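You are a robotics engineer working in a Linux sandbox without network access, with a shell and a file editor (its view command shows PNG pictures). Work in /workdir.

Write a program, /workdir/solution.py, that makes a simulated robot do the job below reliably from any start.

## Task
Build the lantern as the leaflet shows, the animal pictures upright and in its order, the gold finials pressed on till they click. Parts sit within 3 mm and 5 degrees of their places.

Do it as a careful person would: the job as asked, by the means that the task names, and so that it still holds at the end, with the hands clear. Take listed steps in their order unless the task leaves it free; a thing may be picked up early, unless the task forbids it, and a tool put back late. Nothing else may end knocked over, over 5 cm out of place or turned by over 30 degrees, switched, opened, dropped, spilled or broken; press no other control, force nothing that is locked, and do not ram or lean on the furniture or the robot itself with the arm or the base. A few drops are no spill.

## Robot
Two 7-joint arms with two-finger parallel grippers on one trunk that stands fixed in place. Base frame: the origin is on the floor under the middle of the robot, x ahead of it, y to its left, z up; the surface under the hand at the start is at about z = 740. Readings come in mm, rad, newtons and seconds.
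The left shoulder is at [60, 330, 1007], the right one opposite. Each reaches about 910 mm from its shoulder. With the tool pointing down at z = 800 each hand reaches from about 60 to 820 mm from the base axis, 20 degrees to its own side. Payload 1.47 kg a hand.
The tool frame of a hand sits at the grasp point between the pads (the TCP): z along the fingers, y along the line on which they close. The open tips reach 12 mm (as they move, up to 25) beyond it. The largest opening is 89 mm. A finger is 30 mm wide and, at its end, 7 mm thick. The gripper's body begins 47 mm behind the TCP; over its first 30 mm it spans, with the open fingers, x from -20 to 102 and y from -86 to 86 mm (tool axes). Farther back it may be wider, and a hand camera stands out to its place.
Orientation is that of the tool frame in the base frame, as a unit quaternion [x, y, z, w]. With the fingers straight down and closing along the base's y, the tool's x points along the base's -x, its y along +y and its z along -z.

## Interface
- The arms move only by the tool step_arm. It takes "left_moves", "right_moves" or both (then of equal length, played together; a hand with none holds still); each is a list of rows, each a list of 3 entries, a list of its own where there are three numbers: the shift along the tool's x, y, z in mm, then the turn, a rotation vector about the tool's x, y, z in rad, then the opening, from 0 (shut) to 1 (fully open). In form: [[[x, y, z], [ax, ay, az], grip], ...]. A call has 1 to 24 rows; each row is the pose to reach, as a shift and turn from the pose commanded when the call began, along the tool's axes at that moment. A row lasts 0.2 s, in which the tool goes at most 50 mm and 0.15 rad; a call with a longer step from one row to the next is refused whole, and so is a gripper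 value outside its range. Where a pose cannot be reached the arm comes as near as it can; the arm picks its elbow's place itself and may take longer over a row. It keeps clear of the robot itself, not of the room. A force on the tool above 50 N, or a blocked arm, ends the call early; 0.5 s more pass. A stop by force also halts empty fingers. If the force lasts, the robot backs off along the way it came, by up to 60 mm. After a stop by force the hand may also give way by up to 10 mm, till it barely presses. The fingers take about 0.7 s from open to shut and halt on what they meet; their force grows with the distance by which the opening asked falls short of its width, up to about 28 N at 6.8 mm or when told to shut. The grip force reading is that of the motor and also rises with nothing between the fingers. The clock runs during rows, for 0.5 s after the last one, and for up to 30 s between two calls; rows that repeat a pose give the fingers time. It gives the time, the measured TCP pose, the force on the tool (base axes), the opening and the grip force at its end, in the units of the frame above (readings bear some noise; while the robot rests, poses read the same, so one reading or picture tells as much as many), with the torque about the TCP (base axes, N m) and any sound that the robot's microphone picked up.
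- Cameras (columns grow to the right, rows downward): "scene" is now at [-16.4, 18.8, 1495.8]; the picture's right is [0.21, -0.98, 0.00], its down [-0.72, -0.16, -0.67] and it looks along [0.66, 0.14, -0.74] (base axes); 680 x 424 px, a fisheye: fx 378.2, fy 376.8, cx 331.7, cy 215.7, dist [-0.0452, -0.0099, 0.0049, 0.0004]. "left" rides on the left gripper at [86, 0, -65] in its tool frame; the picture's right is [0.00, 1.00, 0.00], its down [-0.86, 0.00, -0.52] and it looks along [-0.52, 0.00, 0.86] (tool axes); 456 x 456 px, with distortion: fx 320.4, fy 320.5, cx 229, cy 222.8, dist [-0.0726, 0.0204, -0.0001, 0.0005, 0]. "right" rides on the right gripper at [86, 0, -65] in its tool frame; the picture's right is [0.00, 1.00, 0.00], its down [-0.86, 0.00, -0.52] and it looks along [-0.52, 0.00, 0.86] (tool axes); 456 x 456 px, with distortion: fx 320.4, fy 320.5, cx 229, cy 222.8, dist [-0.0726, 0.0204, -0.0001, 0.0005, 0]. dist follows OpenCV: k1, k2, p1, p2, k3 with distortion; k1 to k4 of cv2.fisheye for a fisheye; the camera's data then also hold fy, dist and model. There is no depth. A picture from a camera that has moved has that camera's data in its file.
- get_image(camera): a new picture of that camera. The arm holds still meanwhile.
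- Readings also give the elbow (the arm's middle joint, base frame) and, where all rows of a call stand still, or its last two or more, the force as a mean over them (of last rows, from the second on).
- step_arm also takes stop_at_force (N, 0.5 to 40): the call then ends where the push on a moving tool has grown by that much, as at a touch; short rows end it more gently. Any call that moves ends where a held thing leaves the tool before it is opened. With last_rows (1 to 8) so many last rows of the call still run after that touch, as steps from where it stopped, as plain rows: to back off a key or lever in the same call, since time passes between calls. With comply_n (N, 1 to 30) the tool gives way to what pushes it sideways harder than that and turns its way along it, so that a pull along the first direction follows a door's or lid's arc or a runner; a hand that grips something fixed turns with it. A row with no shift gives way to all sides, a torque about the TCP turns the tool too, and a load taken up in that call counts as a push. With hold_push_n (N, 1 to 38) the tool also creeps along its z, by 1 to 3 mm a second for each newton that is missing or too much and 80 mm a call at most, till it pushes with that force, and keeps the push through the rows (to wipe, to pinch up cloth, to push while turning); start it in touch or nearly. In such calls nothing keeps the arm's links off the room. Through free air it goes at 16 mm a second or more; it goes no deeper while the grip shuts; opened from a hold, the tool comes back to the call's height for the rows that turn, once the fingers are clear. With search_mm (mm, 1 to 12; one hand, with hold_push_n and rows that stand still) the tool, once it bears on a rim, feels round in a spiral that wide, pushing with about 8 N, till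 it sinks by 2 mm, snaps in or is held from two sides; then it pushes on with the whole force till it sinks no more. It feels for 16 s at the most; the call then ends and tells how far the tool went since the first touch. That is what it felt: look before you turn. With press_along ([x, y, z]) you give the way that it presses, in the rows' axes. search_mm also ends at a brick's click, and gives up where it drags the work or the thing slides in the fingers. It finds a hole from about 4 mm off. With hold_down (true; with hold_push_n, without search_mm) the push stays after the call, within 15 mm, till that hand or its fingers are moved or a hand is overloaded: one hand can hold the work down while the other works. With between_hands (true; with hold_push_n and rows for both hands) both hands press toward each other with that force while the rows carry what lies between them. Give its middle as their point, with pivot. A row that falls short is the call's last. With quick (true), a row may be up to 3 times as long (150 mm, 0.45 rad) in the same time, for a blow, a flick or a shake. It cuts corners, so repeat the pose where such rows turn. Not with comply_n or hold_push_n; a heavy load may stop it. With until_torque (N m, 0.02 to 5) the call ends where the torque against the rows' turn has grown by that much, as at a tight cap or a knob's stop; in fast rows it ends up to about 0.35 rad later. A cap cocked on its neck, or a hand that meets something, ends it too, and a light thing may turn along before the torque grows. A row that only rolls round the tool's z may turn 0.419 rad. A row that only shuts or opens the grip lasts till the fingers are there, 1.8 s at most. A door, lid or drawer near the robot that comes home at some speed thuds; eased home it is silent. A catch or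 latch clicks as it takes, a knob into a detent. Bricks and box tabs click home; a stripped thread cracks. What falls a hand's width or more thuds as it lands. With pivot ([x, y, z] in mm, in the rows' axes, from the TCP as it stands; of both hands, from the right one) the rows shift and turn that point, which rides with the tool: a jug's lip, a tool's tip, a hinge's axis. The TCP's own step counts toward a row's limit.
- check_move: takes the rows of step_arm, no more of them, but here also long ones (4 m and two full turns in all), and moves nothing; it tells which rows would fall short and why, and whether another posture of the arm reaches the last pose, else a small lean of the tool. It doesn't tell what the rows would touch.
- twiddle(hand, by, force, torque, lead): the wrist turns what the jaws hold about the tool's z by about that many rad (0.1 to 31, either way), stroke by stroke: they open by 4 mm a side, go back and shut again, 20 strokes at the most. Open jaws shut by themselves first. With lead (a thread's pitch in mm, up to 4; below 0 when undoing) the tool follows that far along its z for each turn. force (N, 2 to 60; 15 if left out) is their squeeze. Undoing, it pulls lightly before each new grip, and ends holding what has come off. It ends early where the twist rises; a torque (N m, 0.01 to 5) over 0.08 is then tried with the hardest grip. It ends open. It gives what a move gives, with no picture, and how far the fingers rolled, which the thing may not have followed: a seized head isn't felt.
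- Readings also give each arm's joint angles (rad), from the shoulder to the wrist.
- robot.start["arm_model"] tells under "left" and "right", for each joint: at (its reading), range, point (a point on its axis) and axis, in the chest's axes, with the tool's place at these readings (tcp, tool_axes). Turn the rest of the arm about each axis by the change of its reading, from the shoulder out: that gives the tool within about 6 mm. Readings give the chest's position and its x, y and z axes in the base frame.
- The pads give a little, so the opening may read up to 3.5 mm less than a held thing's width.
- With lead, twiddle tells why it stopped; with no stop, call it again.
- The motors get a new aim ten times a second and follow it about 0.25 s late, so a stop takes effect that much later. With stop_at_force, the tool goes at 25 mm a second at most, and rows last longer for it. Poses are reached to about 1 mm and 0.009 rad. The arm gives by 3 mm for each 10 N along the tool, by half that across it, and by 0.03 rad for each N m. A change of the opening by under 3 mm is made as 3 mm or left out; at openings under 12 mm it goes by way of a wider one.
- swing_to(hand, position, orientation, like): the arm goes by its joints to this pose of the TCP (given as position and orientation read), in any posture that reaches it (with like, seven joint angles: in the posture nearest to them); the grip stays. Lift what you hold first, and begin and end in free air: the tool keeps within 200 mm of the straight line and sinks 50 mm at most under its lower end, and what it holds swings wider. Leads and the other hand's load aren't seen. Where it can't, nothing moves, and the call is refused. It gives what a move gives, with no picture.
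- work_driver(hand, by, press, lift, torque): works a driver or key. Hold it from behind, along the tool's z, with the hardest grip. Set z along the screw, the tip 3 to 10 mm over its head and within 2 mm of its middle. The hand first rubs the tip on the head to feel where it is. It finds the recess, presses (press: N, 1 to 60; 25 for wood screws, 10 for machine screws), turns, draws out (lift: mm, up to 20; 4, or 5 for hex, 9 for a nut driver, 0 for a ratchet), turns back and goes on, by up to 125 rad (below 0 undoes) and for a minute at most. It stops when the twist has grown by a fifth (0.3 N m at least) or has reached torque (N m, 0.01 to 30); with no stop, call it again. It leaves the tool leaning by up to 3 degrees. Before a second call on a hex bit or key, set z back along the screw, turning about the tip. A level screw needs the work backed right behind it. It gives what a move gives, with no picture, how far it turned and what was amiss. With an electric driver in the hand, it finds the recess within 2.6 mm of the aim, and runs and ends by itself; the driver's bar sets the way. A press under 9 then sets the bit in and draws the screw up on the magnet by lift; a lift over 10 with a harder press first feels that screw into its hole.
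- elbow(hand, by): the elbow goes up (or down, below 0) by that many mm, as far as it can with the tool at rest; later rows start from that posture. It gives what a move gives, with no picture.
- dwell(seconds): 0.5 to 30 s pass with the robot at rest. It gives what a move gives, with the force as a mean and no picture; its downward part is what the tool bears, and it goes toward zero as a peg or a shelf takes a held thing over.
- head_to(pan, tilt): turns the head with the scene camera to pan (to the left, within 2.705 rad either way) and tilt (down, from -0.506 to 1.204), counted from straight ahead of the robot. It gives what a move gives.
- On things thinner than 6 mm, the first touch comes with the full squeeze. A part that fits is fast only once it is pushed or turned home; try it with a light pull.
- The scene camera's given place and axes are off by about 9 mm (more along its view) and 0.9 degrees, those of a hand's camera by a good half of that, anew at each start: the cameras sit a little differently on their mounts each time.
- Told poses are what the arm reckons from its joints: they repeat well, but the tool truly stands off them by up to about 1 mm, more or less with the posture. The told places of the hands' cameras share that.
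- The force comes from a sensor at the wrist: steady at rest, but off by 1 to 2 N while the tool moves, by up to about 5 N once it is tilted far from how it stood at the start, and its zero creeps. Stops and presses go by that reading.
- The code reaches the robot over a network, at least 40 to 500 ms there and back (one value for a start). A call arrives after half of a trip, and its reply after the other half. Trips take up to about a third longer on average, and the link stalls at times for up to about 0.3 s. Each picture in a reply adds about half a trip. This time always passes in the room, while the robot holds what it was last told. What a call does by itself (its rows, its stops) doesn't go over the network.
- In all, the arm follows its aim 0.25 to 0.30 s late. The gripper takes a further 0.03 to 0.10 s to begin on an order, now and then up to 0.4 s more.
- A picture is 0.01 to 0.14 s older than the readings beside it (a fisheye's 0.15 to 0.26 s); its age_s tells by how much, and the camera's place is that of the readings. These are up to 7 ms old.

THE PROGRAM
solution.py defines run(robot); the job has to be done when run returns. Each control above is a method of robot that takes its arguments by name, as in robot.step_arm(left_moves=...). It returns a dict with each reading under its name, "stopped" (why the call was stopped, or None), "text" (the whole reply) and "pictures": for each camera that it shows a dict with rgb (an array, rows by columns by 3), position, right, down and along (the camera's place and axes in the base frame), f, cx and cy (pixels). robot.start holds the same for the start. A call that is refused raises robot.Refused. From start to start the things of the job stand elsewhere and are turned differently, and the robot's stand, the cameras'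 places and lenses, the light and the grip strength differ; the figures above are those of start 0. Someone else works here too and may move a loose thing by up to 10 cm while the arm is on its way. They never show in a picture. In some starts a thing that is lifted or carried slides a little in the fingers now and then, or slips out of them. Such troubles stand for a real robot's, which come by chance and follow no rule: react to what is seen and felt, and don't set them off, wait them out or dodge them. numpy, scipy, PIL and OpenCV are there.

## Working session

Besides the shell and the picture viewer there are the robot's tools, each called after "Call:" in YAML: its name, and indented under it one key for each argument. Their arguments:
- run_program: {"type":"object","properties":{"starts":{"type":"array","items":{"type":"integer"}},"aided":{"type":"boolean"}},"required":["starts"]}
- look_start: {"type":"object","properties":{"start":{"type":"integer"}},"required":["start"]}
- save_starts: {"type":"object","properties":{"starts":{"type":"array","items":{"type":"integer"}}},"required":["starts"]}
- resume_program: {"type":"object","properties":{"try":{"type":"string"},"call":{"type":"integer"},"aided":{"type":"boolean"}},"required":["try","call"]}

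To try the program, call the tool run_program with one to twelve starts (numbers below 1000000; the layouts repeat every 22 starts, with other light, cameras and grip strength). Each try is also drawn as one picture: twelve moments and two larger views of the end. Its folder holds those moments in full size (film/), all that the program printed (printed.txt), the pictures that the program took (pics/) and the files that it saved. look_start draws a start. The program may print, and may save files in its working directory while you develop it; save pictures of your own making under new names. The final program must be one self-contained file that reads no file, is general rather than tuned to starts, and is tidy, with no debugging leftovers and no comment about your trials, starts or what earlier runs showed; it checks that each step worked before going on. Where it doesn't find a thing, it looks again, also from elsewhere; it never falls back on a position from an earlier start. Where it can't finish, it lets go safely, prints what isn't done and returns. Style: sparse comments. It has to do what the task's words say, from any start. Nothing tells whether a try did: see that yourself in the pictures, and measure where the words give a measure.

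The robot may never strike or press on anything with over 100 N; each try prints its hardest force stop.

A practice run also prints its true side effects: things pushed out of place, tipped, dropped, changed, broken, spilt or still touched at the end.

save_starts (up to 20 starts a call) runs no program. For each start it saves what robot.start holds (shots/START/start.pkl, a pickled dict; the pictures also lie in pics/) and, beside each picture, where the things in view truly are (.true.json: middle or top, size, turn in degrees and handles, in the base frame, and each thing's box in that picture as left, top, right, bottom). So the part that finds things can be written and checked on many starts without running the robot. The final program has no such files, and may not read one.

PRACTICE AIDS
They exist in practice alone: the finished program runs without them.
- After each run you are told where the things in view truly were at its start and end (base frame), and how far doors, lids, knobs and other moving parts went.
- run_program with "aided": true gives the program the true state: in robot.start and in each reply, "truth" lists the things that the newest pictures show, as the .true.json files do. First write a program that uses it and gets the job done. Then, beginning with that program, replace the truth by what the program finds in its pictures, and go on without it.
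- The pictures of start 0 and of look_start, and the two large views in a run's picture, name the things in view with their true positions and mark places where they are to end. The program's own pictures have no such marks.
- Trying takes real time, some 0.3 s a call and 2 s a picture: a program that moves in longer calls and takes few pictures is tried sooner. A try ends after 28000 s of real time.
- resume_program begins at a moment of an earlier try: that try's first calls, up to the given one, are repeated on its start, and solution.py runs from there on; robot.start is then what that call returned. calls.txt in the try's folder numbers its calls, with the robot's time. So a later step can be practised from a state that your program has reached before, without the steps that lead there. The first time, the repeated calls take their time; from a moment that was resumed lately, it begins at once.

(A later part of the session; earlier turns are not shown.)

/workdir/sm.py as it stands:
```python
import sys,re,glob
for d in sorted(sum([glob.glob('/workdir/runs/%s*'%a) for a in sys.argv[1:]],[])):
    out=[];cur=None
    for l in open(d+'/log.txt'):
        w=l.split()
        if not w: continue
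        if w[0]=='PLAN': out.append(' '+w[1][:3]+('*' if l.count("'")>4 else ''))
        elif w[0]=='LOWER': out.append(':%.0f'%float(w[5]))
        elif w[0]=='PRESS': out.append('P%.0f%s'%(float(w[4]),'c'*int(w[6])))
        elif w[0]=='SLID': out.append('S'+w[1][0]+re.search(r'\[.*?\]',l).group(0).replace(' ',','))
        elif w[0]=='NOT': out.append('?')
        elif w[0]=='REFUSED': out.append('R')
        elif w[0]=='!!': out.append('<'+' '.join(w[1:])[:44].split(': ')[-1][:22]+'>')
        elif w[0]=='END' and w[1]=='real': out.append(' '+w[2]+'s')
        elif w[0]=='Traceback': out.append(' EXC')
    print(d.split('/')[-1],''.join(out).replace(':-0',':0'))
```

View /workdir/pics/t.png

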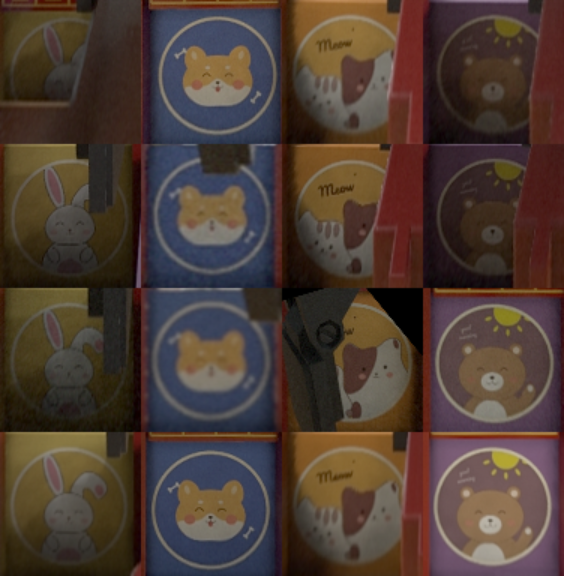

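View /workdir/runs/031_start0/film.png

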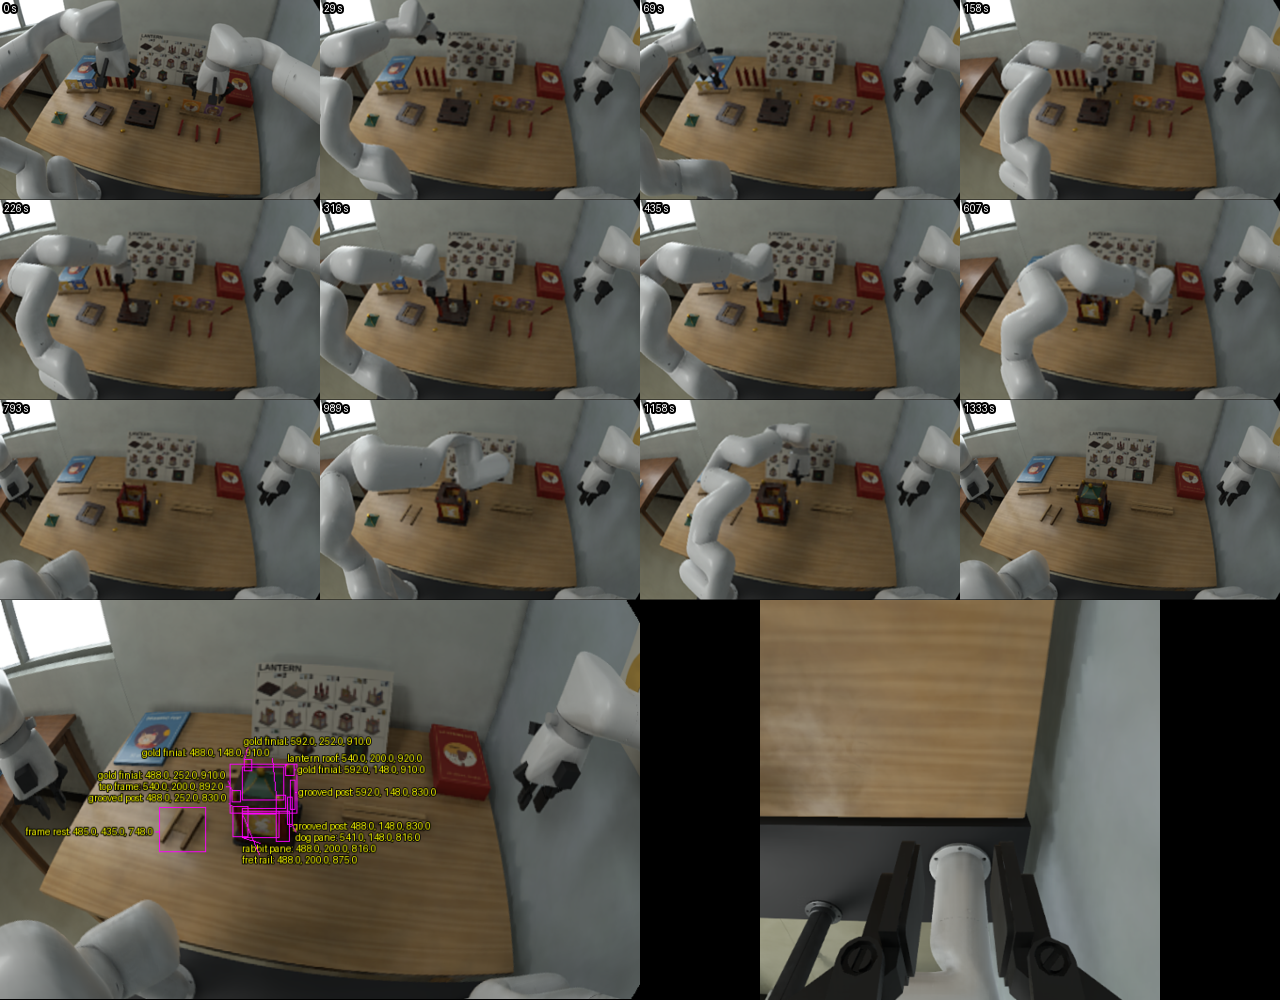

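Call:
run_program:
  starts: [1013,1036,1059,1082]

```text
start 1013: the program ran to its end; ended at 1202 s after 592 calls; force stops 0; side effects: none; picture: runs/032_start1013/film.png
truly, at the start (base frame, mm): electric candle middle [552.0, -326.0, 778.0], turned 57.0 degrees; grooved post middle [727.0, 304.0, 828.0], turned -105.0 degrees; grooved post middle [714.0, 256.0, 828.0], turned -105.0 degrees; grooved post middle [700.0, 208.0, 828.0], turned -105.0 degrees; grooved post middle [687.0, 160.0, 828.0], turned -105.0 degrees; rabbit pane middle [640.0, 612.0, 794.0], turned -93.0 degrees; fret rail middle [464.0, -51.0, 751.0], turned -131.0 degrees; dog pane middle [634.0, 493.0, 794.0], turned -93.0 degrees; fret rail middle [580.0, -138.0, 751.0], turned -113.0 degrees; cat pane middle [667.0, -152.0, 794.0], turned -86.0 degrees; fret rail middle [751.0, -229.0, 751.0], turned -83.0 degrees; bear pane middle [675.0, -272.0, 794.0], turned -86.0 degrees; fret rail middle [722.0, 29.0, 751.0], turned 145.0 degrees; top frame middle [475.0, 315.0, 761.0], turned -125.0 degrees; lantern roof middle [542.0, 543.0, 770.0], turned -174.0 degrees; gold finial middle [369.0, -54.0, 749.0], turned 16.0 degrees
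truly, at the end (base frame, mm): grooved post middle [488.0, 48.0, 830.0], turned -180.0 degrees; grooved post middle [488.0, 152.0, 830.0], turned -180.0 degrees; grooved post middle [592.0, 48.0, 830.0], turned -180.0 degrees; grooved post middle [592.0, 152.0, 830.0], turned -180.0 degrees; rabbit pane middle [488.0, 100.0, 816.0], turned -90.0 degrees; fret rail middle [488.0, 100.0, 875.0], turned -90.0 degrees; top frame middle [540.0, 100.0, 892.0], turned 0.0 degrees; lantern roof middle [541.0, 100.0, 920.0], turned -180.0 degrees; gold finial middle [488.0, 48.0, 910.0], turned -119.0 degrees; gold finial middle [592.0, 48.0, 910.0], turned -90.0 degrees; gold finial middle [488.0, 152.0, 910.0], turned 134.0 degrees; gold finial middle [592.0, 152.0, 910.0], turned 62.0 degrees
rail: the fingers missed it
rail: it went astray
the lantern is built

start 1036: the program ran to its end; ended at 1921 s after 927 calls; force stops 0; side effects: ln dog is still touched; picture: runs/032_start1036/film.png
truly, at the start (base frame, mm): electric candle middle [532.0, -170.0, 778.0], turned -104.0 degrees; grooved post middle [674.0, 440.0, 828.0], turned -76.0 degrees; grooved post middle [687.0, 392.0, 828.0], turned -76.0 degrees; grooved post middle [699.0, 343.0, 828.0], turned -76.0 degrees; grooved post middle [711.0, 295.0, 828.0], turned -76.0 degrees; rabbit pane middle [620.0, 714.0, 794.0], turned -77.0 degrees; fret rail middle [383.0, -38.0, 751.0], turned 113.0 degrees; dog pane middle [648.0, 597.0, 794.0], turned -77.0 degrees; fret rail middle [354.0, -155.0, 751.0], turned -93.0 degrees; cat pane middle [628.0, -46.0, 794.0], turned -78.0 degrees; fret rail middle [520.0, 14.0, 751.0], turned 178.0 degrees; bear pane middle [652.0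, -164.0, 794.0], turned -78.0 degrees; fret rail middle [737.0, 73.0, 751.0], turned -86.0 degrees; top frame middle [548.0, 392.0, 761.0], turned -87.0 degrees; lantern roof middle [457.0, 577.0, 770.0], turned 60.0 degrees; gold finial middle [748.0, -110.0, 749.0], turned -165.0 degrees
truly, at the end (base frame, mm): electric candle middle [540.0, 199.0, 788.0], turned -98.0 degrees; grooved post middle [387.0, 165.0, 752.0], turned -18.0 degrees; grooved post middle [488.0, 252.0, 830.0], turned -180.0 degrees; grooved post middle [595.0, 149.0, 830.0], turned -180.0 degrees; grooved post middle [592.0, 252.0, 830.0], turned -180.0 degrees; rabbit pane middle [487.0, 201.0, 816.0], turned -92.0 degrees; fret rail middle [383.0, -38.0, 751.0], turned 113.0 degrees; dog pane middle [536.0, 145.0, 844.0], turned 3.0 degrees; fret rail middle [354.0, -155.0, 751.0], turned -93.0 degrees; cat pane middle [628.0, -46.0, 794.0], turned -78.0 degrees; fret rail middle [520.0, 14.0, 751.0], turned 178.0 degrees; bear pane middle [652.0, -164.0, 794.0], turned -78.0 degrees; fret rail middle [737.0, 73.0, 751.0], turned -86.0 degrees; top frame middle [548.0, 392.0, 761.0], turned -87.0 degrees; lantern roof middle [457.0, 577.0, 770.0], turned 60.0 degrees; gold finial middle [622.0, 55.0, 749.0], turned 2.0 degrees
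dog: it went astray
it is not at its place
it is not at its place
dog: it does not go in
dog: it does not go in
dog: it does not go in
dog: it does not go in
dog: it does not go in
dog: it does not go in
dog: it does not go in
dog: it does not go in
dog: it does not go in
dog: it does not go in
giving up: it does not go in
left arm: it does not go in
not built in: 1 x dog, 1 x cat, 1 x bear, 4 x rail, 1 x frame, 4 x finial, 1 x roof

start 1059: the program ran to its end; ended at 1270 s after 620 calls; force stops 0; side effects: none; picture: runs/032_start1059/film.png
truly, at the start (base frame, mm): electric candle middle [311.0, -202.0, 778.0], turned -8.0 degrees; grooved post middle [698.0, 324.0, 828.0], turned -90.0 degrees; grooved post middle [697.0, 274.0, 828.0], turned -90.0 degrees; grooved post middle [697.0, 224.0, 828.0], turned -90.0 degrees; grooved post middle [697.0, 174.0, 828.0], turned -90.0 degrees; rabbit pane middle [651.0, 586.0, 794.0], turned -103.0 degrees; fret rail middle [374.0, -22.0, 751.0], turned 80.0 degrees; dog pane middle [624.0, 469.0, 794.0], turned -103.0 degrees; fret rail middle [418.0, -210.0, 751.0], turned -98.0 degrees; cat pane middle [724.0, -166.0, 794.0], turned -86.0 degrees; fret rail middle [473.0, -47.0, 751.0], turned 38.0 degrees; bear pane middle [731.0, -286.0, 794.0], turned -86.0 degrees; fret rail middle [588.0, -76.0, 751.0], turned -84.0 degrees; top frame middle [477.0, 298.0, 761.0], turned -75.0 degrees; lantern roof middle [457.0, 465.0, 770.0], turned 166.0 degrees; gold finial middle [661.0, 109.0, 749.0], turned -121.0 degrees
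truly, at the end (base frame, mm): grooved post middle [488.0, 48.0, 830.0], turned -180.0 degrees; grooved post middle [488.0, 152.0, 830.0], turned -180.0 degrees; grooved post middle [592.0, 48.0, 830.0], turned -180.0 degrees; grooved post middle [592.0, 152.0, 830.0], turned -180.0 degrees; rabbit pane middle [488.0, 101.0, 816.0], turned -90.0 degrees; fret rail middle [488.0, 101.0, 875.0], turned 90.0 degrees; top frame middle [540.0, 100.0, 892.0], turned 0.0 degrees; lantern roof middle [540.0, 99.0, 920.0], turned 90.0 degrees; gold finial middle [488.0, 152.0, 910.0], turned 152.0 degrees; gold finial middle [592.0, 48.0, 910.0], turned -104.0 degrees; gold finial middle [488.0, 48.0, 910.0], turned -122.0 degrees; gold finial middle [592.0, 152.0, 910.0], turned 61.0 degrees
finial: it lies otherwise than it seemed
the lantern is built

start 1082: the program ran to its end; ended at 67 s after 47 calls; force stops 0; side effects: none; picture: runs/032_start1082/film.png
truly, at the start (base frame, mm): electric candle middle [613.0, 51.0, 778.0], turned 92.0 degrees; grooved post middle [685.0, 442.0, 828.0], turned -90.0 degrees; grooved post middle [685.0, 392.0, 828.0], turned -90.0 degrees; grooved post middle [686.0, 342.0, 828.0], turned -90.0 degrees; grooved post middle [686.0, 292.0, 828.0], turned -90.0 degrees; rabbit pane middle [643.0, 670.0, 794.0], turned -90.0 degrees; fret rail middle [711.0, 177.0, 751.0], turned -35.0 degrees; dog pane middle [643.0, 550.0, 794.0], turned -90.0 degrees; fret rail middle [352.0, -140.0, 751.0], turned 83.0 degrees; cat pane middle [658.0, -82.0, 794.0], turned -85.0 degrees; fret rail middle [448.0, 8.0, 751.0], turned 107.0 degrees; bear pane middle [669.0, -202.0, 794.0], turned -85.0 degrees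; fret rail middle [518.0, -16.0, 751.0], turned -110.0 degrees; top frame middle [513.0, 432.0, 761.0], turned -82.0 degrees; lantern roof middle [479.0, 588.0, 770.0], turned 60.0 degrees; gold finial middle [535.0, -123.0, 749.0], turned 42.0 degrees
truly, at the end (base frame, mm): electric candle middle [613.0, 51.0, 778.0], turned 92.0 degrees; grooved post middle [685.0, 442.0, 828.0], turned -90.0 degrees; grooved post middle [685.0, 392.0, 828.0], turned -90.0 degrees; grooved post middle [686.0, 342.0, 828.0], turned -90.0 degrees; grooved post middle [686.0, 292.0, 828.0], turned -90.0 degrees; rabbit pane middle [643.0, 670.0, 794.0], turned -90.0 degrees; fret rail middle [711.0, 177.0, 751.0], turned -35.0 degrees; dog pane middle [643.0, 550.0, 794.0], turned -90.0 degrees; fret rail middle [352.0, -140.0, 751.0], turned 83.0 degrees; cat pane middle [658.0, -82.0, 794.0], turned -85.0 degrees; fret rail middle [448.0, 8.0, 751.0], turned 107.0 degrees; bear pane middle [669.0, -202.0, 794.0], turned -85.0 degrees; fret rail middle [518.0, -16.0, 751.0], turned -110.0 degrees; top frame middle [513.0, 432.0, 761.0], turned -82.0 degrees; lantern roof middle [479.0, 588.0, 770.0], turned 60.0 degrees; gold finial middle [535.0, -123.0, 749.0], turned 42.0 degrees
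skipped a view: no free way for the right arm
skipped a view: no free way for the right arm
skipped a view: no free way for the right arm
skipped a view: no free way for the right arm
skipped a view: no free way for the right arm
skipped a view: no free way for the right arm
EXCEPTION
```

```bash
cd /workdir; python3 sm.py 032; tail -60 runs/032_start1082/log.txt | cut -c1-220
```

```text
032_start1013  can:0 pos:0 pos:0 pos:0 pos:1 rab:1 dog:0 cat:0 bea:0 rai<the fingers missed it> rai<it went astray> rai:0 rai:0 rai:23:0 rai:0 fra:0 finR:1P-1c finR:1P-0c fin:2P-1c fin*:0:1P-1c roo:1<the lantern is built> 1311s
032_start1036  can:0 pos:15SF[11.,,17.4]:18:0 pos:15SF[11.6,16.8]:16:15:0 pos:3P-1 pos:1 rab:6P-1 dog<it went astray> dog:6P-4<it is not at its place> dog:118:118:113:113:113:-10P-4<it is not at its place> dog:119:119:119:119:118:118:119:118:118:118:118:118:118:118:118:118:118:118:118:118<it does not go in> dog:119:118:118:118:118:118:118:118:118:118:118:118:118:118:118:118:118:118:117:124<it does not go in> dog:124:124:125:124:124:124:124:124:124:124:124:124:124:124:124:124:124:124:124:124<it does not go in> dog:124:124:124:124:124:124:124:124:124:124:124:124:124:124:124:123:123:124:123:124<it does not go in> dog:123:123:123:123:124:123:123:124:123:123:123:123:123:123:123:123:123:123:123:123<it does not go in> dog:123:123:123:123:122:123:123:123:123:122:123:122:122:122:122:123:122:123:122:123<it does not go in> dog:122:123:122:123:123:123:123:123:123:122:123:123:123:122:123:122:122:122:122:123<it does not go in> dog:122:122:122:123:122:122:122:122:122:122:122:122:122:122:122:122:122:122:122:122<it does not go in> dog:122:122:121:122:121:121:122:122:121:121:122:121:121:122:122:121:121:122:120:122<it does not go in> dog:121:121:121:121:121:121:121:121:121:120:121:121:121:121:121:121:120:121:120:121<it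 does not go in><it does not go in>:10SF[0.,0.]:10:10:10:10:10:10:10:10:10:10:10:10:10:10:10:14SF[0.,0.]:10SF[0.,0.]:10:9<it does not go in><1 x dog, 1 x cat, 1 x > 2616s
032_start1059  can:0 pos:0 pos:0 pos:15SF[16.7,20.,]:16:0 pos:14SF[17.1,18.8]:16:0 rab:0 dog:0 cat:0 bea:0 rai:0 rai:0 rai:0 rai:0 fra:0 fin:1P-1c fin*:0:1P-1c fin*:0:1P-1c fin*<it lies otherwise than> fin*:0:1P-1c roo:0<the lantern is built> 1361s
032_start1082 <no free way for the ri><no free way for the ri><no free way for the ri><no free way for the ri><no free way for the ri><no free way for the ri> EXC EXC 61s
 look 11 right call 47
!! skipped a view: no free way for the right arm
!! skipped a view: no free way for the right arm
!! skipped a view: no free way for the right arm
!! skipped a view: no free way for the right arm
!! skipped a view: no free way for the right arm
!! skipped a view: no free way for the right arm
Traceback (most recent call last):
  File "solution.py", line 1793, in _
    try: return orig(s, arm, views)
                ~~~~^^^^^^^^^^^^^^^
  File "solution.py", line 1304, in calibrate
    B = self.world.slide(views, BASE, self.base.T, 22, [self.base])[1]
        ~~~~~~~~~~~~~~~~^^^^^^^^^^^^^^^^^^^^^^^^^^^^^^^^^^^^^^^^^^^
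  File "solution.py", line 952, in slide
    return self.fit(views, shape, [T], pose(apply(T, shape.middle)), (10, 10, 0, 0, 0, 0.2), reach, without)
           ~~~~~~~~^^^^^^^^^^^^^^^^^^^^^^^^^^^^^^^^^^^^^^^^^^^^^^^^^^^^^^^^^^^^^^^^^^^^^^^^^^^^^^^^^^^^^^^^^
  File "solution.py", line 1727, in <lambda>
    setattr(cls, name, lambda *a, **k: f(orig, *a, **k))
                                       ~^^^^^^^^^^^^^^^
  File "solution.py", line 1769, in _
    f, T = orig(s, views, shape, starts, *a, **k)
           ~~~~^^^^^^^^^^^^^^^^^^^^^^^^^^^^^^^^^^
  File "solution.py", line 946, in fit
    fit = Fit(sights, lambda x: [inv(v.T) @ moved(x) for v in views], sigma, reach)
  File "solution.py", line 1779, in __init__
    _Fit.__init__(s, *a, **k); DEV['fit'] = s
    ~~~~~~~~~~~~~^^^^^^^^^^^^
  File "solution.py", line 449, in __init__
    weight, share = np.hstack([(s.weight, s.share) for s in sights])
                    ~~~~~~~~~^^^^^^^^^^^^^^^^^^^^^^^^^^^^^^^^^^^^^^^
ValueError: need at least one array to concatenate

During handling of the above exception, another exception occurred:

Traceback (most recent call last):
  File "solution.py", line 1826, in run
    try: _run(Spy(robot))
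         ~~~~^^^^^^^^^^^^
  File "solution.py", line 1705, in run
    builder.build()
    ~~~~~~~~~~~~~^^
  File "solution.py", line 1676, in build
    self.survey()
    ~~~~~~~~~~~^^
  File "solution.py", line 1335, in survey
    self.calibrate(arm, own)
    ~~~~~~~~~~~~~~^^^^^^^^^^
  File "solution.py", line 1727, in <lambda>
    setattr(cls, name, lambda *a, **k: f(orig, *a, **k))
                                       ~^^^^^^^^^^^^^^^
  File "solution.py", line 1796, in _
    'base', pos(s.base.T)[:2], 'z %.2f yaw %.2f swell %.2f' % (f.x[8], np.degrees(yaw_of(s.base.T)), f.swell))
                                                               ~~~^^^
IndexError: index 8 is out of bounds for axis 0 with size 6

END real 61 calls 47
```

```bash
cd /workdir; grep -n "PLAN\|!!\|PRESS\|NOT SHOWN\|SLID" runs/032_start1036/log.txt | cut -c1-200 | head -50
```

```text
70:PLAN candle [ 532. -169.] -> [540. 200.] ['l0:0.0', 'l0:0.2'] 0s call 68 real 135
99:PLAN post [711. 296.] -> [592. 253.] ['l0:0.0', 'l0:0.0'] 1s call 93 real 188
119: SLID False [11.  17.4] 
133:PLAN post [699. 345.] -> [592. 149.] ['l0:0.0', 'l0:0.0'] 0s call 119 real 239
153: SLID False [11.6 16.8] 
171:PLAN post [686. 393.] -> [488. 253.] ['l0:0.0', 'l0:0.0'] 0s call 147 real 299
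206: PRESS post left height -1.2 clicks 0
209:PLAN post [674. 442.] -> [488. 148.] ['l0:0.0', 'l0:0.0'] 0s call 180 real 357
235:PLAN rabbit [616. 713.] -> [488. 201.] ['l0:0.0', 'l0:0.0'] 0s call 202 real 398
274: PRESS rabbit left height -1.2 clicks 0
277:PLAN dog [646. 597.] -> [540. 149.] ['l0:0.0', 'l0:0.0'] 0s call 240 real 487
290:!! dog: it went astray
297:PLAN dog [621. 692.] -> [540. 149.] ['l0:0.0', 'l0:0.0'] 0s call 259 real 511
333: PRESS dog left height -3.5 clicks 0
334:!! it is not at its place
359:PLAN dog [544. 142.] -> [540. 149.] ['l2:2.4', 'l2:0.0'] 2s call 322 real 639
419: PRESS dog left height -3.7 clicks 0
420:!! it is not at its place
446:PLAN dog [545. 140.] -> [541. 148.] ['l2:2.4', 'l2:0.0'] 1s call 400 real 801
549:!! dog: it does not go in
550:PLAN dog [544. 147.] -> [541. 148.] ['l13:0.0', 'l13:0.0'] 0s call 462 real 962
637:!! dog: it does not go in
638:PLAN dog [543. 148.] -> [540. 149.] ['l13:0.0', 'l13:0.0'] 0s call 508 real 1123
725:!! dog: it does not go in
726:PLAN dog [543. 147.] -> [540. 149.] ['l13:0.0', 'l13:0.0'] 0s call 554 real 1276
813:!! dog: it does not go in
814:PLAN dog [544. 147.] -> [540. 149.] ['l13:0.0', 'l13:0.0'] 0s call 600 real 1442
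901:!! dog: it does not go in
902:PLAN dog [543. 147.] -> [540. 148.] ['l13:0.0', 'l13:0.0'] 0s call 646 real 1588
989:!! dog: it does not go in
990:PLAN dog [543. 147.] -> [540. 148.] ['l13:0.0', 'l13:0.0'] 0s call 692 real 1744
1077:!! dog: it does not go in
1078:PLAN dog [543. 147.] -> [541. 149.] ['l13:0.0', 'l13:0.0'] 0s call 738 real 1894
1165:!! dog: it does not go in
1166:PLAN dog [544. 147.] -> [540. 148.] ['l13:0.0', 'l13:0.0'] 0s call 784 real 2059
1253:!! dog: it does not go in
1254:PLAN dog [543. 148.] -> [540. 149.] ['l13:0.0', 'l13:0.0'] 0s call 830 real 2222
1341:!! dog: it does not go in
1342:!! giving up: it does not go in
1351: SLID False [0. 0.] 
1417: SLID False [0. 0.] 
1423: SLID False [0. 0.] 
1434:!! left arm: it does not go in
1435:!! not built in: 1 x dog, 1 x cat, 1 x bear, 4 x rail, 1 x frame, 4 x finial, 1 x roof
```

```bash
cd /workdir; sed -n 70,335p runs/032_start1036/log.txt | cut -c1-170
```

```text
PLAN candle [ 532. -169.] -> [540. 200.] ['l0:0.0', 'l0:0.2'] 0s call 68 real 135
   69 swing r 0  t150 [ 557.7 -120.8 1162.9] F [-0.5  0.2  0.9] g 88.9  
   70 swing r 0  t152 [ 400.8 -329.2 1299.9] F [-0.3 -0.1  0.7] g 88.9  
   71 step_ r 5  t155 [ 400.8 -330.2 1100.5] F [-0.5 -0.3  0.3] g 88.9  
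   72 swing l 0  t157 [ 579.7  325.2 1059.8] F [ 0.1 -0.2 -0.3] g 88.9  
   73 swing l 0  t159 [ 531.6 -169.7  863.2] F [ 0.2 -0.5  0.1] g 88.9  
   74 step_ l 1  t160 [ 532.5 -170.   863.5] F [-0.1 -0.1  0.1] g 62.0  
 look 18 left call 76
 FIT locate candle 0.77 105 moved [1.7 0.5 0. ] deg [0.  0.  0.9] swell 0.05 
 FIT locate candle 0.77 132 moved [ 0.3 -0.1 -0. ] deg [ 0.   0.  -0.5] swell 0.01 
   77 step_ l 2  t164 [ 533.  -168.7  853.3] F [0.3 0.4 0.5] g 62.0  
   78 step_ l 13 5 t167 [ 532.9 -168.6  787.4] F [-0.3 -0.2  0.1] g 62.0  
   79 step_ l 1  t168 [ 532.9 -168.6  788.5] F [-0.2 -0.1  0.1] g 37.6  
   80 step_ l 8  t171 [ 533.2 -168.5  863.2] F [-0.2 -0.2 -0.4] g 37.6  
   81 step_ l 2  t174 [ 532.7 -168.9  923.1] F [-0.1  0.  -0.1] g 37.6  
   82 swing l 0  t176 [587.9  13.4 926.5] F [-0.1 -0.4 -0.4] g 37.6  
   83 swing l 0  t178 [539.1 199.6 901.8] F [-0.2 -0.1  0. ] g 37.6  
   84 step_ l 2  t180 [539.6 199.6 841.6] F [ 0.2 -0.2  0. ] g 37.6  
 look 19 left call 86
 LANTERN 0.97 521 [0. 1. 0.] 0.04 deg swell -0.12 -> [539.9 200.6] -0.02
   87 step_ l 4  t184 [539.5 200.9 837.5] F [-0.1  0.  -0.2] g 37.6  
   88 step_ l 24 12 t189 [540.1 200.1 806.2] F [ 0.1  0.2 -0.4] g 37.6  
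   89 step_ l 14 12 t192 [540.5 200.  798.5] F [-0.2 -0.1  1.4] g 37.6 STOP 
 LOWER candle from 34 short -0.0 off [ 1.  -0.6]
   90 step_ l 1  t194 [539.7 200.3 798.5] F [ 0.  -0.3  0.4] g 49.3  
   91 step_ l 8  t196 [539.7 200.8 873.4] F [-0.5 -0.1  0.4] g 49.3  
 look 20 left call 93
 LANTERN 0.98 522 [ 0.   0.1 -0.1] -0.05 deg swell -0.18 -> [539.9 200.8] -0.06
 FIT shows candle 0.97 112 moved [ 0.7 -0.4 -0.5] deg [ 0.3 -0.  -0.1] swell 0.09 
PLAN post [711. 296.] -> [592. 253.] ['l0:0.0', 'l0:0.0'] 1s call 93 real 188
   94 swing l 0  t201 [650.6 235.6 944.8] F [ 0.  -0.4 -0.1] g 49.3  
   95 swing l 0  t203 [ 710.7  296.5 1005.6] F [ 0.2 -0.3  0.1] g 49.3  
   96 step_ l 2  t204 [711.2 296.4 946.7] F [-0.2 -0.4  0.2] g 49.3  
   97 step_ l 1  t205 [711.1 296.3 946.4] F [-0.3 -0.5  0.4] g 32.3  
 look 21 left call 99
 FIT locate post 0.98 115 moved [ 0.2 -0.7 -0. ] deg [ 0.   0.  -0.2] swell -0.54 
 FIT locate post 0.90 129 moved [ 0.1 -0.4 -0. ] deg [0.  0.  0.1] swell -0.32 
   100 step_ l 3  t208 [711.1 295.6 934. ] F [ 0.  -0.2  0.4] g 32.3  
   101 step_ l 13 5 t212 [710.6 295.  870.3] F [-0.7  0.1  0.2] g 32.3  
   102 step_ l 1  t213 [710.8 295.  870.7] F [-0.4  0.2  0.4] g 18.0  
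   103 step_ l 8  t216 [710.4 295.1 945.1] F [-0.1  0.3 -0.6] g 18.0  
   104 swing l 0  t219 [592.  252.5 975.1] F [ 0.1 -0.1  0.2] g 18.0  
   105 step_ l 2  t220 [592.2 252.7 914.6] F [ 0.  -0.2  0.1] g 18.0  
 look 22 left call 107
 LANTERN 0.97 348 [ 0.9  0.3 -0.2] 0.07 deg swell -0.09 -> [540.8 201.1] 0.01
   108 step_ l 4  t224 [592.4 252.6 911. ] F [-0.1 -0.6  0. ] g 18.0  
   109 step_ l 24 3.5 t229 [592.4 253.5 887.9] F [-0.5 -0.1  0.6] g 18.0 STOP 
 LOWER post from 33 short 15.4 off [-0.4  0.4]
 look 23 left call 111
 SLID False [11.  17.4] 
 MISSED [0. 0.] next [1.2 0. ]
   112 step_ l 4  t233 [593.9 253.3 892.8] F [-0.2 -0.1 -0.1] g 18.0  
   113 step_ l 24 3.5 t235 [594.1 252.8 890. ] F [-0.3  0.   0.5] g 18.0 STOP 
 LOWER post from 15 short 17.5 off [ 1.  -0.3]
 MISSED [1.2 0. ] next [-1.2  0. ]
   114 step_ l 4  t238 [591.2 253.2 894.9] F [-0.2 -0.1 -0.1] g 18.0  
   115 step_ l 24 3.5 t242 [591.6 252.6 873. ] F [-0.1 -0.1  0.7] g 18.0 STOP 
 LOWER post from 18 short 0.5 off [-0.2 -0.5]
   116 step_ l 1  t244 [591.6 252.6 873. ] F [-0.2 -0.1  0.3] g 29.3  
   117 step_ l 8  t246 [590.9 253.3 947.6] F [0.1 0.1 0.2] g 29.3  
 look 24 left call 119
 LANTERN 0.98 474 [-0.6 -0.  -0. ] 0.03 deg swell -0.07 -> [540.2 201. ] 0.04
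 FIT shows post 0.86 151 moved [-0.3 -0.  -0. ] deg [-0.1 -0.2 -0.2] swell -0.18 
PLAN post [699. 345.] -> [592. 149.] ['l0:0.0', 'l0:0.0'] 0s call 119 real 239
   120 step_ l 2  t250 [ 590.5  253.2 1008.3] F [ 0.1 -0.4  0. ] g 29.3  
   121 swing l 0  t253 [ 698.5  344.9 1006. ] F [ 0.1 -0.4  0.1] g 29.3  
   122 step_ l 2  t254 [698.9 345.1 946.4] F [-0.1 -0.2  0.1] g 29.3  
   123 step_ l 1  t256 [698.8 345.1 946.2] F [-0.1  0.2  0.5] g 31.9  
 look 25 left call 125
 FIT locate post 0.97 114 moved [ 0.2 -1.  -0. ] deg [0.  0.  0.2] swell -0.56 
 FIT locate post 0.89 127 moved [ 0.2 -0.6 -0. ] deg [0. 0. 0.] swell -0.33 
   126 step_ l 3  t259 [698.9 343.7 933.8] F [ 0.  -0.2  0.2] g 31.9  
   127 step_ l 13 5 t263 [698.2 344.  871.2] F [ 0.2 -0.4  0.6] g 31.9  
   128 step_ l 1  t264 [698.2 344.  871.1] F [ 0.4 -0.4  0.6] g 18.0  
   129 step_ l 8  t266 [698.1 343.7 946.1] F [-0.1 -0.1  0.2] g 18.0  
   130 swing l 0  t270 [592.6 148.9 975.6] F [-0.1 -0.2  0. ] g 18.0  
   131 step_ l 2  t271 [592.3 149.1 915. ] F [ 0.  -0.3 -0.1] g 18.0  
 look 26 left call 133
 LANTERN 0.88 383 [-0.3 -0.1 -0.2] 0.09 deg swell 0.19 -> [539.9 201. ] 0.13
   134 step_ l 4  t275 [592.2 149.3 911.3] F [ 0.  -0.4  0.1] g 18.0  
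   135 step_ l 24 3.5 t280 [592.1 148.9 887.9] F [-0.3 -0.3  0.8] g 18.0 STOP 
 LOWER post from 33 short 15.0 off [-0.2  0.3]
 look 27 left call 137
 SLID False [11.6 16.8] 
 MISSED [0. 0.] next [1.2 0. ]
   138 step_ l 4  t284 [593.3 149.  892.9] F [-0.4 -0.3  0.1] g 18.0  
   139 step_ l 24 3.5 t286 [593.1 148.8 888.4] F [-0.3  0.2  0.5] g 18.0 STOP 
 LOWER post from 15 short 15.5 off [-0.2 -1.3]
 MISSED [1.2 0. ] next [-1.2  0. ]
   140 step_ l 4  t289 [591.4 149.3 894.3] F [-0.2 -0.6  0.3] g 18.0  
   141 step_ l 24 3.5 t291 [591.3 149.1 887.9] F [ 0.2 -0.4  0.8] g 18.0 STOP 
 LOWER post from 15 short 15.0 off [1. 0.]
 MISSED [-1.2  0. ] next [ 0.  -1.5]
   142 step_ l 4  t294 [591.8 147.6 893.1] F [ 0.  -0.3  0.4] g 18.0  
   143 step_ l 24 3.5 t298 [591.9 148.3 873. ] F [0.  0.  0.4] g 18.0 STOP 
 LOWER post from 15 short 0.1 off [-0.2  1. ]
   144 step_ l 1  t299 [591.9 148.3 873. ] F [ 0.  -0.3  0.2] g 29.3  
   145 step_ l 8  t302 [591.7 147.6 948.3] F [-0.3 -0.2 -0.1] g 29.3  
 look 28 left call 147
 LANTERN 0.86 497 [ 0.4 -0.3  0.4] -0.16 deg swell -0.26 -> [540.3 200.7] -0.03
 FIT shows post 0.82 144 moved [-0.  -0.1 -0.2] deg [-0.1 -0.  -0. ] swell -0.15 
PLAN post [686. 393.] -> [488. 253.] ['l0:0.0', 'l0:0.0'] 0s call 147 real 299
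   148 step_ l 2  t305 [ 591.5  147.9 1007.9] F [-0.1 -0.2  0.2] g 29.3  
   149 swing l 0  t308 [ 686.6  393.9 1006.3] F [ 0.2 -0.4 -0.3] g 29.3  
   150 step_ l 2  t309 [686.1 393.1 945.5] F [-0.3  0.   0. ] g 29.3  
   151 step_ l 1  t310 [686.2 393.1 945.8] F [-0.3 -0.1  0.1] g 31.9  
 look 29 left call 153
 FIT locate post 0.94 111 moved [ 0.1 -0.6 -0. ] deg [ 0.   0.  -0.2] swell -0.62 
 FIT locate post 0.91 129 moved [ 0.2 -0.5 -0. ] deg [0.  0.  0.1] swell -0.35 
   154 step_ l 2  t314 [686.9 393.  934.5] F [-0.1 -0.2  0.3] g 31.9  
   155 step_ l 13 5 t317 [686.  392.2 870.6] F [ 0.1 -0.1  0.1] g 31.9  
   156 step_ l 1  t318 [686.1 392.2 870.7] F [ 0.1 -0.1  0.2] g 18.0  
   157 step_ l 8  t321 [686.2 392.5 945.3] F [ 0.2 -0.1 -0.5] g 18.0  
   158 swing l 0  t324 [488.2 252.4 974.5] F [-0.1 -0.1  0. ] g 18.0  
   159 step_ l 2  t325 [488.6 252.2 915.4] F [ 0.2 -0.3 -0.2] g 18.0  
 look 30 left call 161
 LANTERN 0.97 351 [-0.5 -0.  -0.2] 0.15 deg swell -0.13 -> [539.8 200.7] 0.12
   162 step_ l 4  t329 [487.2 253.1 910.2] F [-0.5  0.3  0. ] g 18.0  
   163 step_ l 24 3.5 t334 [487.6 252.3 879.3] F [ 0.1 -0.2  0.4] g 18.0  
   164 step_ l 13 3.5 t336 [487.3 252.4 875.5] F [ 0.4 -0.2  0.6] g 18.0 STOP 
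 LOWER post from 33 short 3.0 off [-0.3  0.1]
   165 step_ l 6 12 t338 [488.1 252.1 875.3] F [1.3 0.1 0.1] g 18.0 STOP 
   166 step_ l 1  t339 [486.9 251.8 875.5] F [-0.2  0.   0.3] g 29.3  
   167 step_ l 8  t342 [486.5 252.1 950.7] F [-0.2 -0.1  0.3] g 29.3  
 look 31 left call 169
 LANTERN 0.94 418 [ 0.4  0.1 -0. ] 0.07 deg swell -0.13 -> [540.2 200.8] 0.18
 FIT shows post 0.85 135 moved [-0.1 -0.2 -0.1] deg [-0.  -0.2 -0.1] swell -0.19 
   170 step_ l 1  t345 [486.6 252.  950.3] F [-0.4 -0.1  0. ] g 0.0  
   171 step_ l 2  t346 [ 486.8  252.3 1010.1] F [-0.3 -0.2 -0.1] g 0.0  
   172 swing l 0  t348 [488.  252.8 973.4] F [-0.7  0.1 -0.3] g 0.0  
   173 step_ l 4  t349 [488.  252.8 964.5] F [-0.3  0.   0.3] g 0.0  
   174 step_ l 16 3 t353 [488.1 252.5 932.7] F [-0.3 -0.1  0.7] g 0.0 STOP 
   175 step_ l 24 10 t355 [488.8 252.1 932.9] F [-0.3 -0.1  0.2] g 0.0 STOP 
   176 step_ l 4  t356 [488.  253.2 937.2] F [-0.4 -0.2  0.3] g 0.0  
   177 step_ l 5 3 t358 [488.  252.  932.8] F [ 0.  -0.3  0.7] g 0.0 STOP 
   178 step_ l 8  t360 [487.4 252.  982.8] F [0.1 0.1 0.2] g 0.0  
 PRESS post left height -1.2 clicks 0
 look 32 left call 180
 LANTERN 0.89 235 [-0.6 -0.1 -0.3] 0.09 deg swell -0.10 -> [539.6 200.7] 0.27
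PLAN post [674. 442.] -> [488. 148.] ['l0:0.0', 'l0:0.0'] 0s call 180 real 357
   181 swing l 0  t365 [ 600.   330.9 1009.5] F [ 0.6 -0.1 -0.1] g 0.0  
   182 swing l 0  t367 [ 674.3  441.7 1005.3] F [ 0.  -0.4  0. ] g 0.0  
   183 step_ l 2  t368 [674.2 441.4 946.1] F [-0.3 -0.5  0.1] g 0.0  
   184 step_ l 1  t369 [674.  441.3 945.7] F [-0.3 -0.4 -0.2] g 31.9  
 look 33 left call 186
 FIT locate post 0.96 135 moved [ 0.2 -0.6 -0. ] deg [ 0.   0.  -0.2] swell -0.54 
 FIT locate post 0.91 153 moved [ 0.1 -0.4 -0. ] deg [ 0.   0.  -0.1] swell -0.25 
   187 step_ l 2  t373 [673.9 440.6 934.8] F [-0.5  0.   0.6] g 31.9  
   188 step_ l 13 5 t376 [674.1 441.8 870. ] F [ 0.   0.2 -0.1] g 31.9  
   189 step_ l 1  t377 [674.1 441.7 870.4] F [-0.1  0.2  0. ] g 18.0  
   190 step_ l 8  t380 [673.8 442.  945.5] F [-0.3  0.2 -0.3] g 18.0  
   191 step_ l 2  t382 [ 673.9  441.6 1005.9] F [0.  0.3 0.2] g 18.0  
   192 swing l 0  t384 [ 488.1  148.3 1113.9] F [-0.1 -0.2  0. ] g 18.0  
   193 step_ l 5  t386 [489.3 147.7 915.3] F [ 0.1 -0.5 -0.1] g 18.0  
 look 34 left call 195
 LANTERN 0.91 386 [-0.  -0.  -0.3] -0.18 deg swell -0.19 -> [539.5 200.7] 0.09
   196 step_ l 4  t390 [488.3 149.2 909.2] F [-0.4 -0.3 -0.1] g 18.0  
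   197 step_ l 24 3.5 t396 [488.4 148.6 878.8] F [-0.4 -0.2  0.1] g 18.0  
   198 step_ l 13 3.5 t398 [488.5 148.4 872.8] F [ 0.  -0.1  0.1] g 18.0 STOP 
 LOWER post from 33 short 0.7 off [ 0.3 -0.4]
   199 step_ l 1  t399 [488.5 148.4 872.7] F [0.  0.  0.1] g 29.3  
   200 step_ l 8  t402 [488.1 149.1 947.8] F [-0.1 -0.2  0. ] g 29.3  
 look 35 left call 202
 LANTERN 0.87 469 [ 0.6  0.1 -0.1] -0.02 deg swell -0.18 -> [540.1 200.8] 0.07
 FIT shows post 0.88 148 moved [-0.  -0.2 -0.2] deg [-0.  -0.1  0. ] swell -0.20 
PLAN rabbit [616. 713.] -> [488. 201.] ['l0:0.0', 'l0:0.0'] 0s call 202 real 398
   203 step_ l 2  t405 [ 488.1  148.6 1007.6] F [0.  0.3 0.2] g 29.3  
   204 swing l 0  t408 [613.4 392.5 971.6] F [0.3 0.2 0.2] g 29.3  
   205 swing l 0  t409 [571.5 702.5 905.5] F [-0.4  0.1  0. ] g 29.3  
   206 step_ l 1  t411 [572.4 702.9 906.3] F [0.  0.1 0.1] g 29.3  
 look 36 left call 208
   209 swing l 0  t415 [616.4 713.9 905.7] F [-0.4 -0.2  0.5] g 29.3  
 look 37 left call 211
 FIT locate rabbit 0.96 253 moved [ 4.2  0.9 -0. ] deg [-3.1 -0.   0.5] swell 0.71 
 FIT locate rabbit 1.00 378 moved [-0.3 -0.1 -0. ] deg [ 0.4 -0.  -0. ] swell 0.10 
   212 step_ l 3  t418 [622.  714.8 894.8] F [-0.1  0.1  0.1] g 29.3  
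   213 step_ l 13 5 t422 [622.  715.3 829.8] F [-0.1  0.   0.3] g 29.3  
   214 step_ l 1  t423 [621.9 715.3 829.9] F [-0.4 -0.2  0.3] g 2.9  
   215 step_ l 8  t426 [621.6 715.3 905.3] F [0.  0.  0.3] g 2.9  
   216 step_ l 2  t427 [621.1 715.4 965.1] F [-0.4 -0.4  0.3] g 2.9  
   217 swing l 0  t429 [ 636.9  419.4 1052.2] F [-0.2  0.1  0. ] g 2.9  
   218 swing l 0  t432 [ 489.1  200.8 1078. ] F [-0.2  0.1 -0.3] g 2.9  
   219 step_ l 2  t433 [ 488.6  201.4 1017.4] F [-0.2 -0.4 -0.3] g 2.9  
 look 38 left call 221
 LANTERN 0.88 477 [ 0.   0.5 -0.1] 0.16 deg swell -0.15 -> [540.1 201.3] 0.23
   222 step_ l 4  t438 [ 487.7  200.7 1014.9] F [-0.3  0.1  0.1] g 2.9  
   223 step_ l 24 5 t443 [488.  201.5 955.1] F [ 0.1  0.1 -0.1] g 2.9  
   224 step_ l 24 5 t449 [487.9 201.6 895.8] F [-0.1  0.   0.2] g 2.9  
   225 step_ l 22 5 t453 [488.6 201.3 857.3] F [-0.2  0.   1. ] g 2.9 STOP 
 LOWER rabbit from 157 short 5.6 off [0.4 0.2]
   226 step_ l 8 12 t455 [488.8 201.3 857.3] F [-0.5 -0.1  0.8] g 2.9 STOP 
   227 step_ l 1  t457 [487.7 201.3 857.3] F [-0.4  0.   0.2] g 14.1  
   228 step_ l 8  t459 [487.6 201.6 932.2] F [-0.4  0.1  0.5] g 14.1  
 look 39 left call 230
 LANTERN 0.89 728 [-0.3 -0.4 -0.1] -0.23 deg swell -0.12 -> [539.8 200.9] 0.00
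 FIT shows rabbit 0.87 89 moved [0.4 0.  0. ] deg [ 0.2  0.  -0. ] swell 0.00 
   231 step_ l 1  t462 [487.8 201.5 932. ] F [-0.3  0.2  0.5] g 0.0  
   232 swing l 0  t466 [487.5 201.1 929.3] F [-0.2  0.   0. ] g 0.0  
   233 step_ l 4  t468 [487.9 200.8 919.3] F [-0.2  0.5  0.6] g 0.0  
   234 step_ l 16 3 t471 [487.5 201.4 887.8] F [-0.6  0.   0.9] g 0.0 STOP 
   235 step_ l 24 10 t473 [489.2 200.5 887.9] F [-0.1  0.2  1.2] g 0.0 STOP 
   236 step_ l 4  t475 [486.6 201.5 892.4] F [-0.5  0.   0.1] g 0.0  
   237 step_ l 5 3 t477 [488.1 200.4 887.8] F [-0.3  0.   0.8] g 0.0 STOP 
   238 step_ l 8  t479 [487.7 200.9 937.5] F [-0.1  0.   0.4] g 0.0  
 PRESS rabbit left height -1.2 clicks 0
 look 40 left call 240
 LANTERN 0.83 390 [ 0.3 -0.1 -0.3] 0.29 deg swell -0.10 -> [540.1 200.8] 0.29
PLAN dog [646. 597.] -> [540. 149.] ['l0:0.0', 'l0:0.0'] 0s call 240 real 487
   241 step_ l 2  t483 [487.6 201.2 997. ] F [-0.1 -0.2 -0.4] g 0.0  
   242 swing l 0  t485 [602.5 587.1 906. ] F [-0.7 -0.1  0.1] g 0.0  
   243 step_ l 1  t487 [601.8 587.3 906.1] F [-0.4 -0.4  0.7] g 27.9  
 look 41 left call 245
   246 swing l 0  t490 [646.6 597.  906.1] F [-0.1  0.1  0.5] g 27.9  
 look 42 left call 248
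 FIT locate dog 0.99 260 moved [ 1.9  0.5 -0.1] deg [-2.6  0.   0.5] swell -0.62 
 FIT locate dog 0.86 346 moved [ 0.5 -0.7  0. ] deg [-0.2 -0.   0.1] swell -0.16 
   249 step_ l 3  t494 [651.  597.5 893.6] F [-0.2 -0.3  0.1] g 27.9  
   250 step_ l 13 5 t497 [650.2 598.  831.8] F [-0.1  0.   1. ] g 27.9  
   251 step_ l 1  t498 [650.1 597.9 831.9] F [-0.3  0.1  1. ] g 2.9  
   252 step_ l 8  t501 [650.3 598.5 906.8] F [-0.4  0.3  0.1] g 0.0 stopped in row 8 (left hand): the held thing left the tool; the commanded pose is now the measured one
!! dog: it went astray
   253 step_ l 1  t503 [650.3 598.5 906.7] F [-0.3  0.3  0.1] g 88.9  
   254 swing l 0  t506 [ 613.4  581.7 1059.4] F [-1.3 -0.3  0.1] g 88.9  
 look 43 left call 256
   257 swing l 0  t510 [ 569.2  680.8 1041.3] F [-0.3 -0.3  0.6] g 88.9  
 look 44 left call 259
 find dog [('0.30', 621, 692)]
PLAN dog [621. 692.] -> [540. 149.] ['l0:0.0', 'l0:0.0'] 0s call 259 real 511
   260 swing l 0  t515 [577.  681.4 905.6] F [-0.5  0.1 -0.2] g 88.9  
   261 step_ l 1  t517 [576.9 681.4 905.6] F [-0.5  0.2 -0.2] g 27.5  
 look 45 left call 263
   264 swing l 0  t520 [620.9 692.  905.8] F [-0.6  0.3  0.3] g 27.5  
 look 46 left call 266
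 FIT locate dog 0.88 229 moved [ 2.7  0.9 -0.4] deg [-5.2 -0.   0.8] swell -1.01 
 FIT locate dog 0.77 265 moved [ 0.3 -0.7 -0. ] deg [ 0.2 -0.  -0. ] swell -0.20 
   267 step_ l 3  t524 [628.  693.  893.6] F [-0.2 -0.1  0.3] g 27.5  
   268 step_ l 13 5 t527 [628.2 693.3 831.1] F [-0.1  0.2  0.1] g 27.5  
   269 step_ l 1  t528 [627.9 693.2 830.8] F [-1.1 -0.1  0.2] g 2.9  
   270 step_ l 8  t531 [627.9 693.2 906.2] F [ 0.  -0.1 -0.8] g 2.9  
   271 swing l 0  t534 [ 661.2  393.2 1006.3] F [-0.1  0.2 -0.1] g 2.9  
   272 swing l 0  t538 [ 539.8  148.7 1079.3] F [-0.4  0.3  0.1] g 2.9  
   273 step_ l 2  t539 [ 540.   149.2 1018.4] F [-0.1  0.3 -0.5] g 2.9  
 look 47 left call 275
 LANTERN 0.88 463 [-0.5 -0.3 -0. ] -0.04 deg swell -0.10 -> [539.5 200.5] 0.26
   276 step_ l 4  t543 [ 539.4  147.8 1015.5] F [-0.4  0.5  0.1] g 2.9  
   277 step_ l 24 5 t549 [539.9 148.3 955.2] F [-0.1  0.  -0.1] g 2.9  
   278 step_ l 24 5 t554 [539.9 148.6 895.8] F [-0.6  0.2  0. ] g 2.9  
   279 step_ l 21 5 t559 [539.1 148.3 859.1] F [-1.8 -0.3 -0.7] g 2.9 STOP 
 LOWER dog from 157 short 6.1 off [-0.5 -0.4]
   280 step_ l 8 12 t560 [539.1 148.  857.3] F [-2.4  0.   0.7] g 2.9 STOP 
   281 step_ l 1  t562 [540.3 148.1 856.5] F [-0.2  0.1  0.5] g 14.1  
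   282 step_ l 8  t564 [539.9 148.9 932.2] F [-0.4  0.1  0.3] g 14.1  
 look 48 left call 284
 LANTERN 0.83 653 [0.2 0.3 0.4] -0.14 deg swell -0.24 -> [539.8 200.8] 0.11
 FIT shows dog 0.86 89 moved [ 0.  -0.2  0. ] deg [-0.2  0.  -0.1] swell 0.00 
   285 step_ l 1  t568 [539.9 148.8 931.8] F [-0.2  0.2  0.3] g 0.0  
   286 swing l 0  t573 [540.2 149.  929.6] F [-0.4  0.2  0.1] g 0.0  
   287 step_ l 4  t574 [539.6 148.7 918.5] F [-0.5  0.   0.5] g 0.0  
   288 step_ l 16 3 t579 [540.4 148.7 885.7] F [-0.6  0.1  1.1] g 0.0 STOP 
   289 step_ l 24 10 t580 [540.4 148.4 885.5] F [-1.   0.   1.5] g 0.0 STOP 
   290 step_ l 4  t582 [539.3 149.7 889.9] F [-0.7 -0.1  0.3] g 0.0  
   291 step_ l 4 3 t584 [541.  148.4 885.5] F [-0.7  0.   1.3] g 0.0 STOP 
   292 step_ l 8  t586 [540.2 148.7 935.2] F [-0.5  0.2  0.2] g 0.0  
 PRESS dog left height -3.5 clicks 0
!! it is not at its place
   293 swing l 0  t589 [ 461.5  420.1 1040.4] F [-0.7  0.2  0.3] g 0.0  
```

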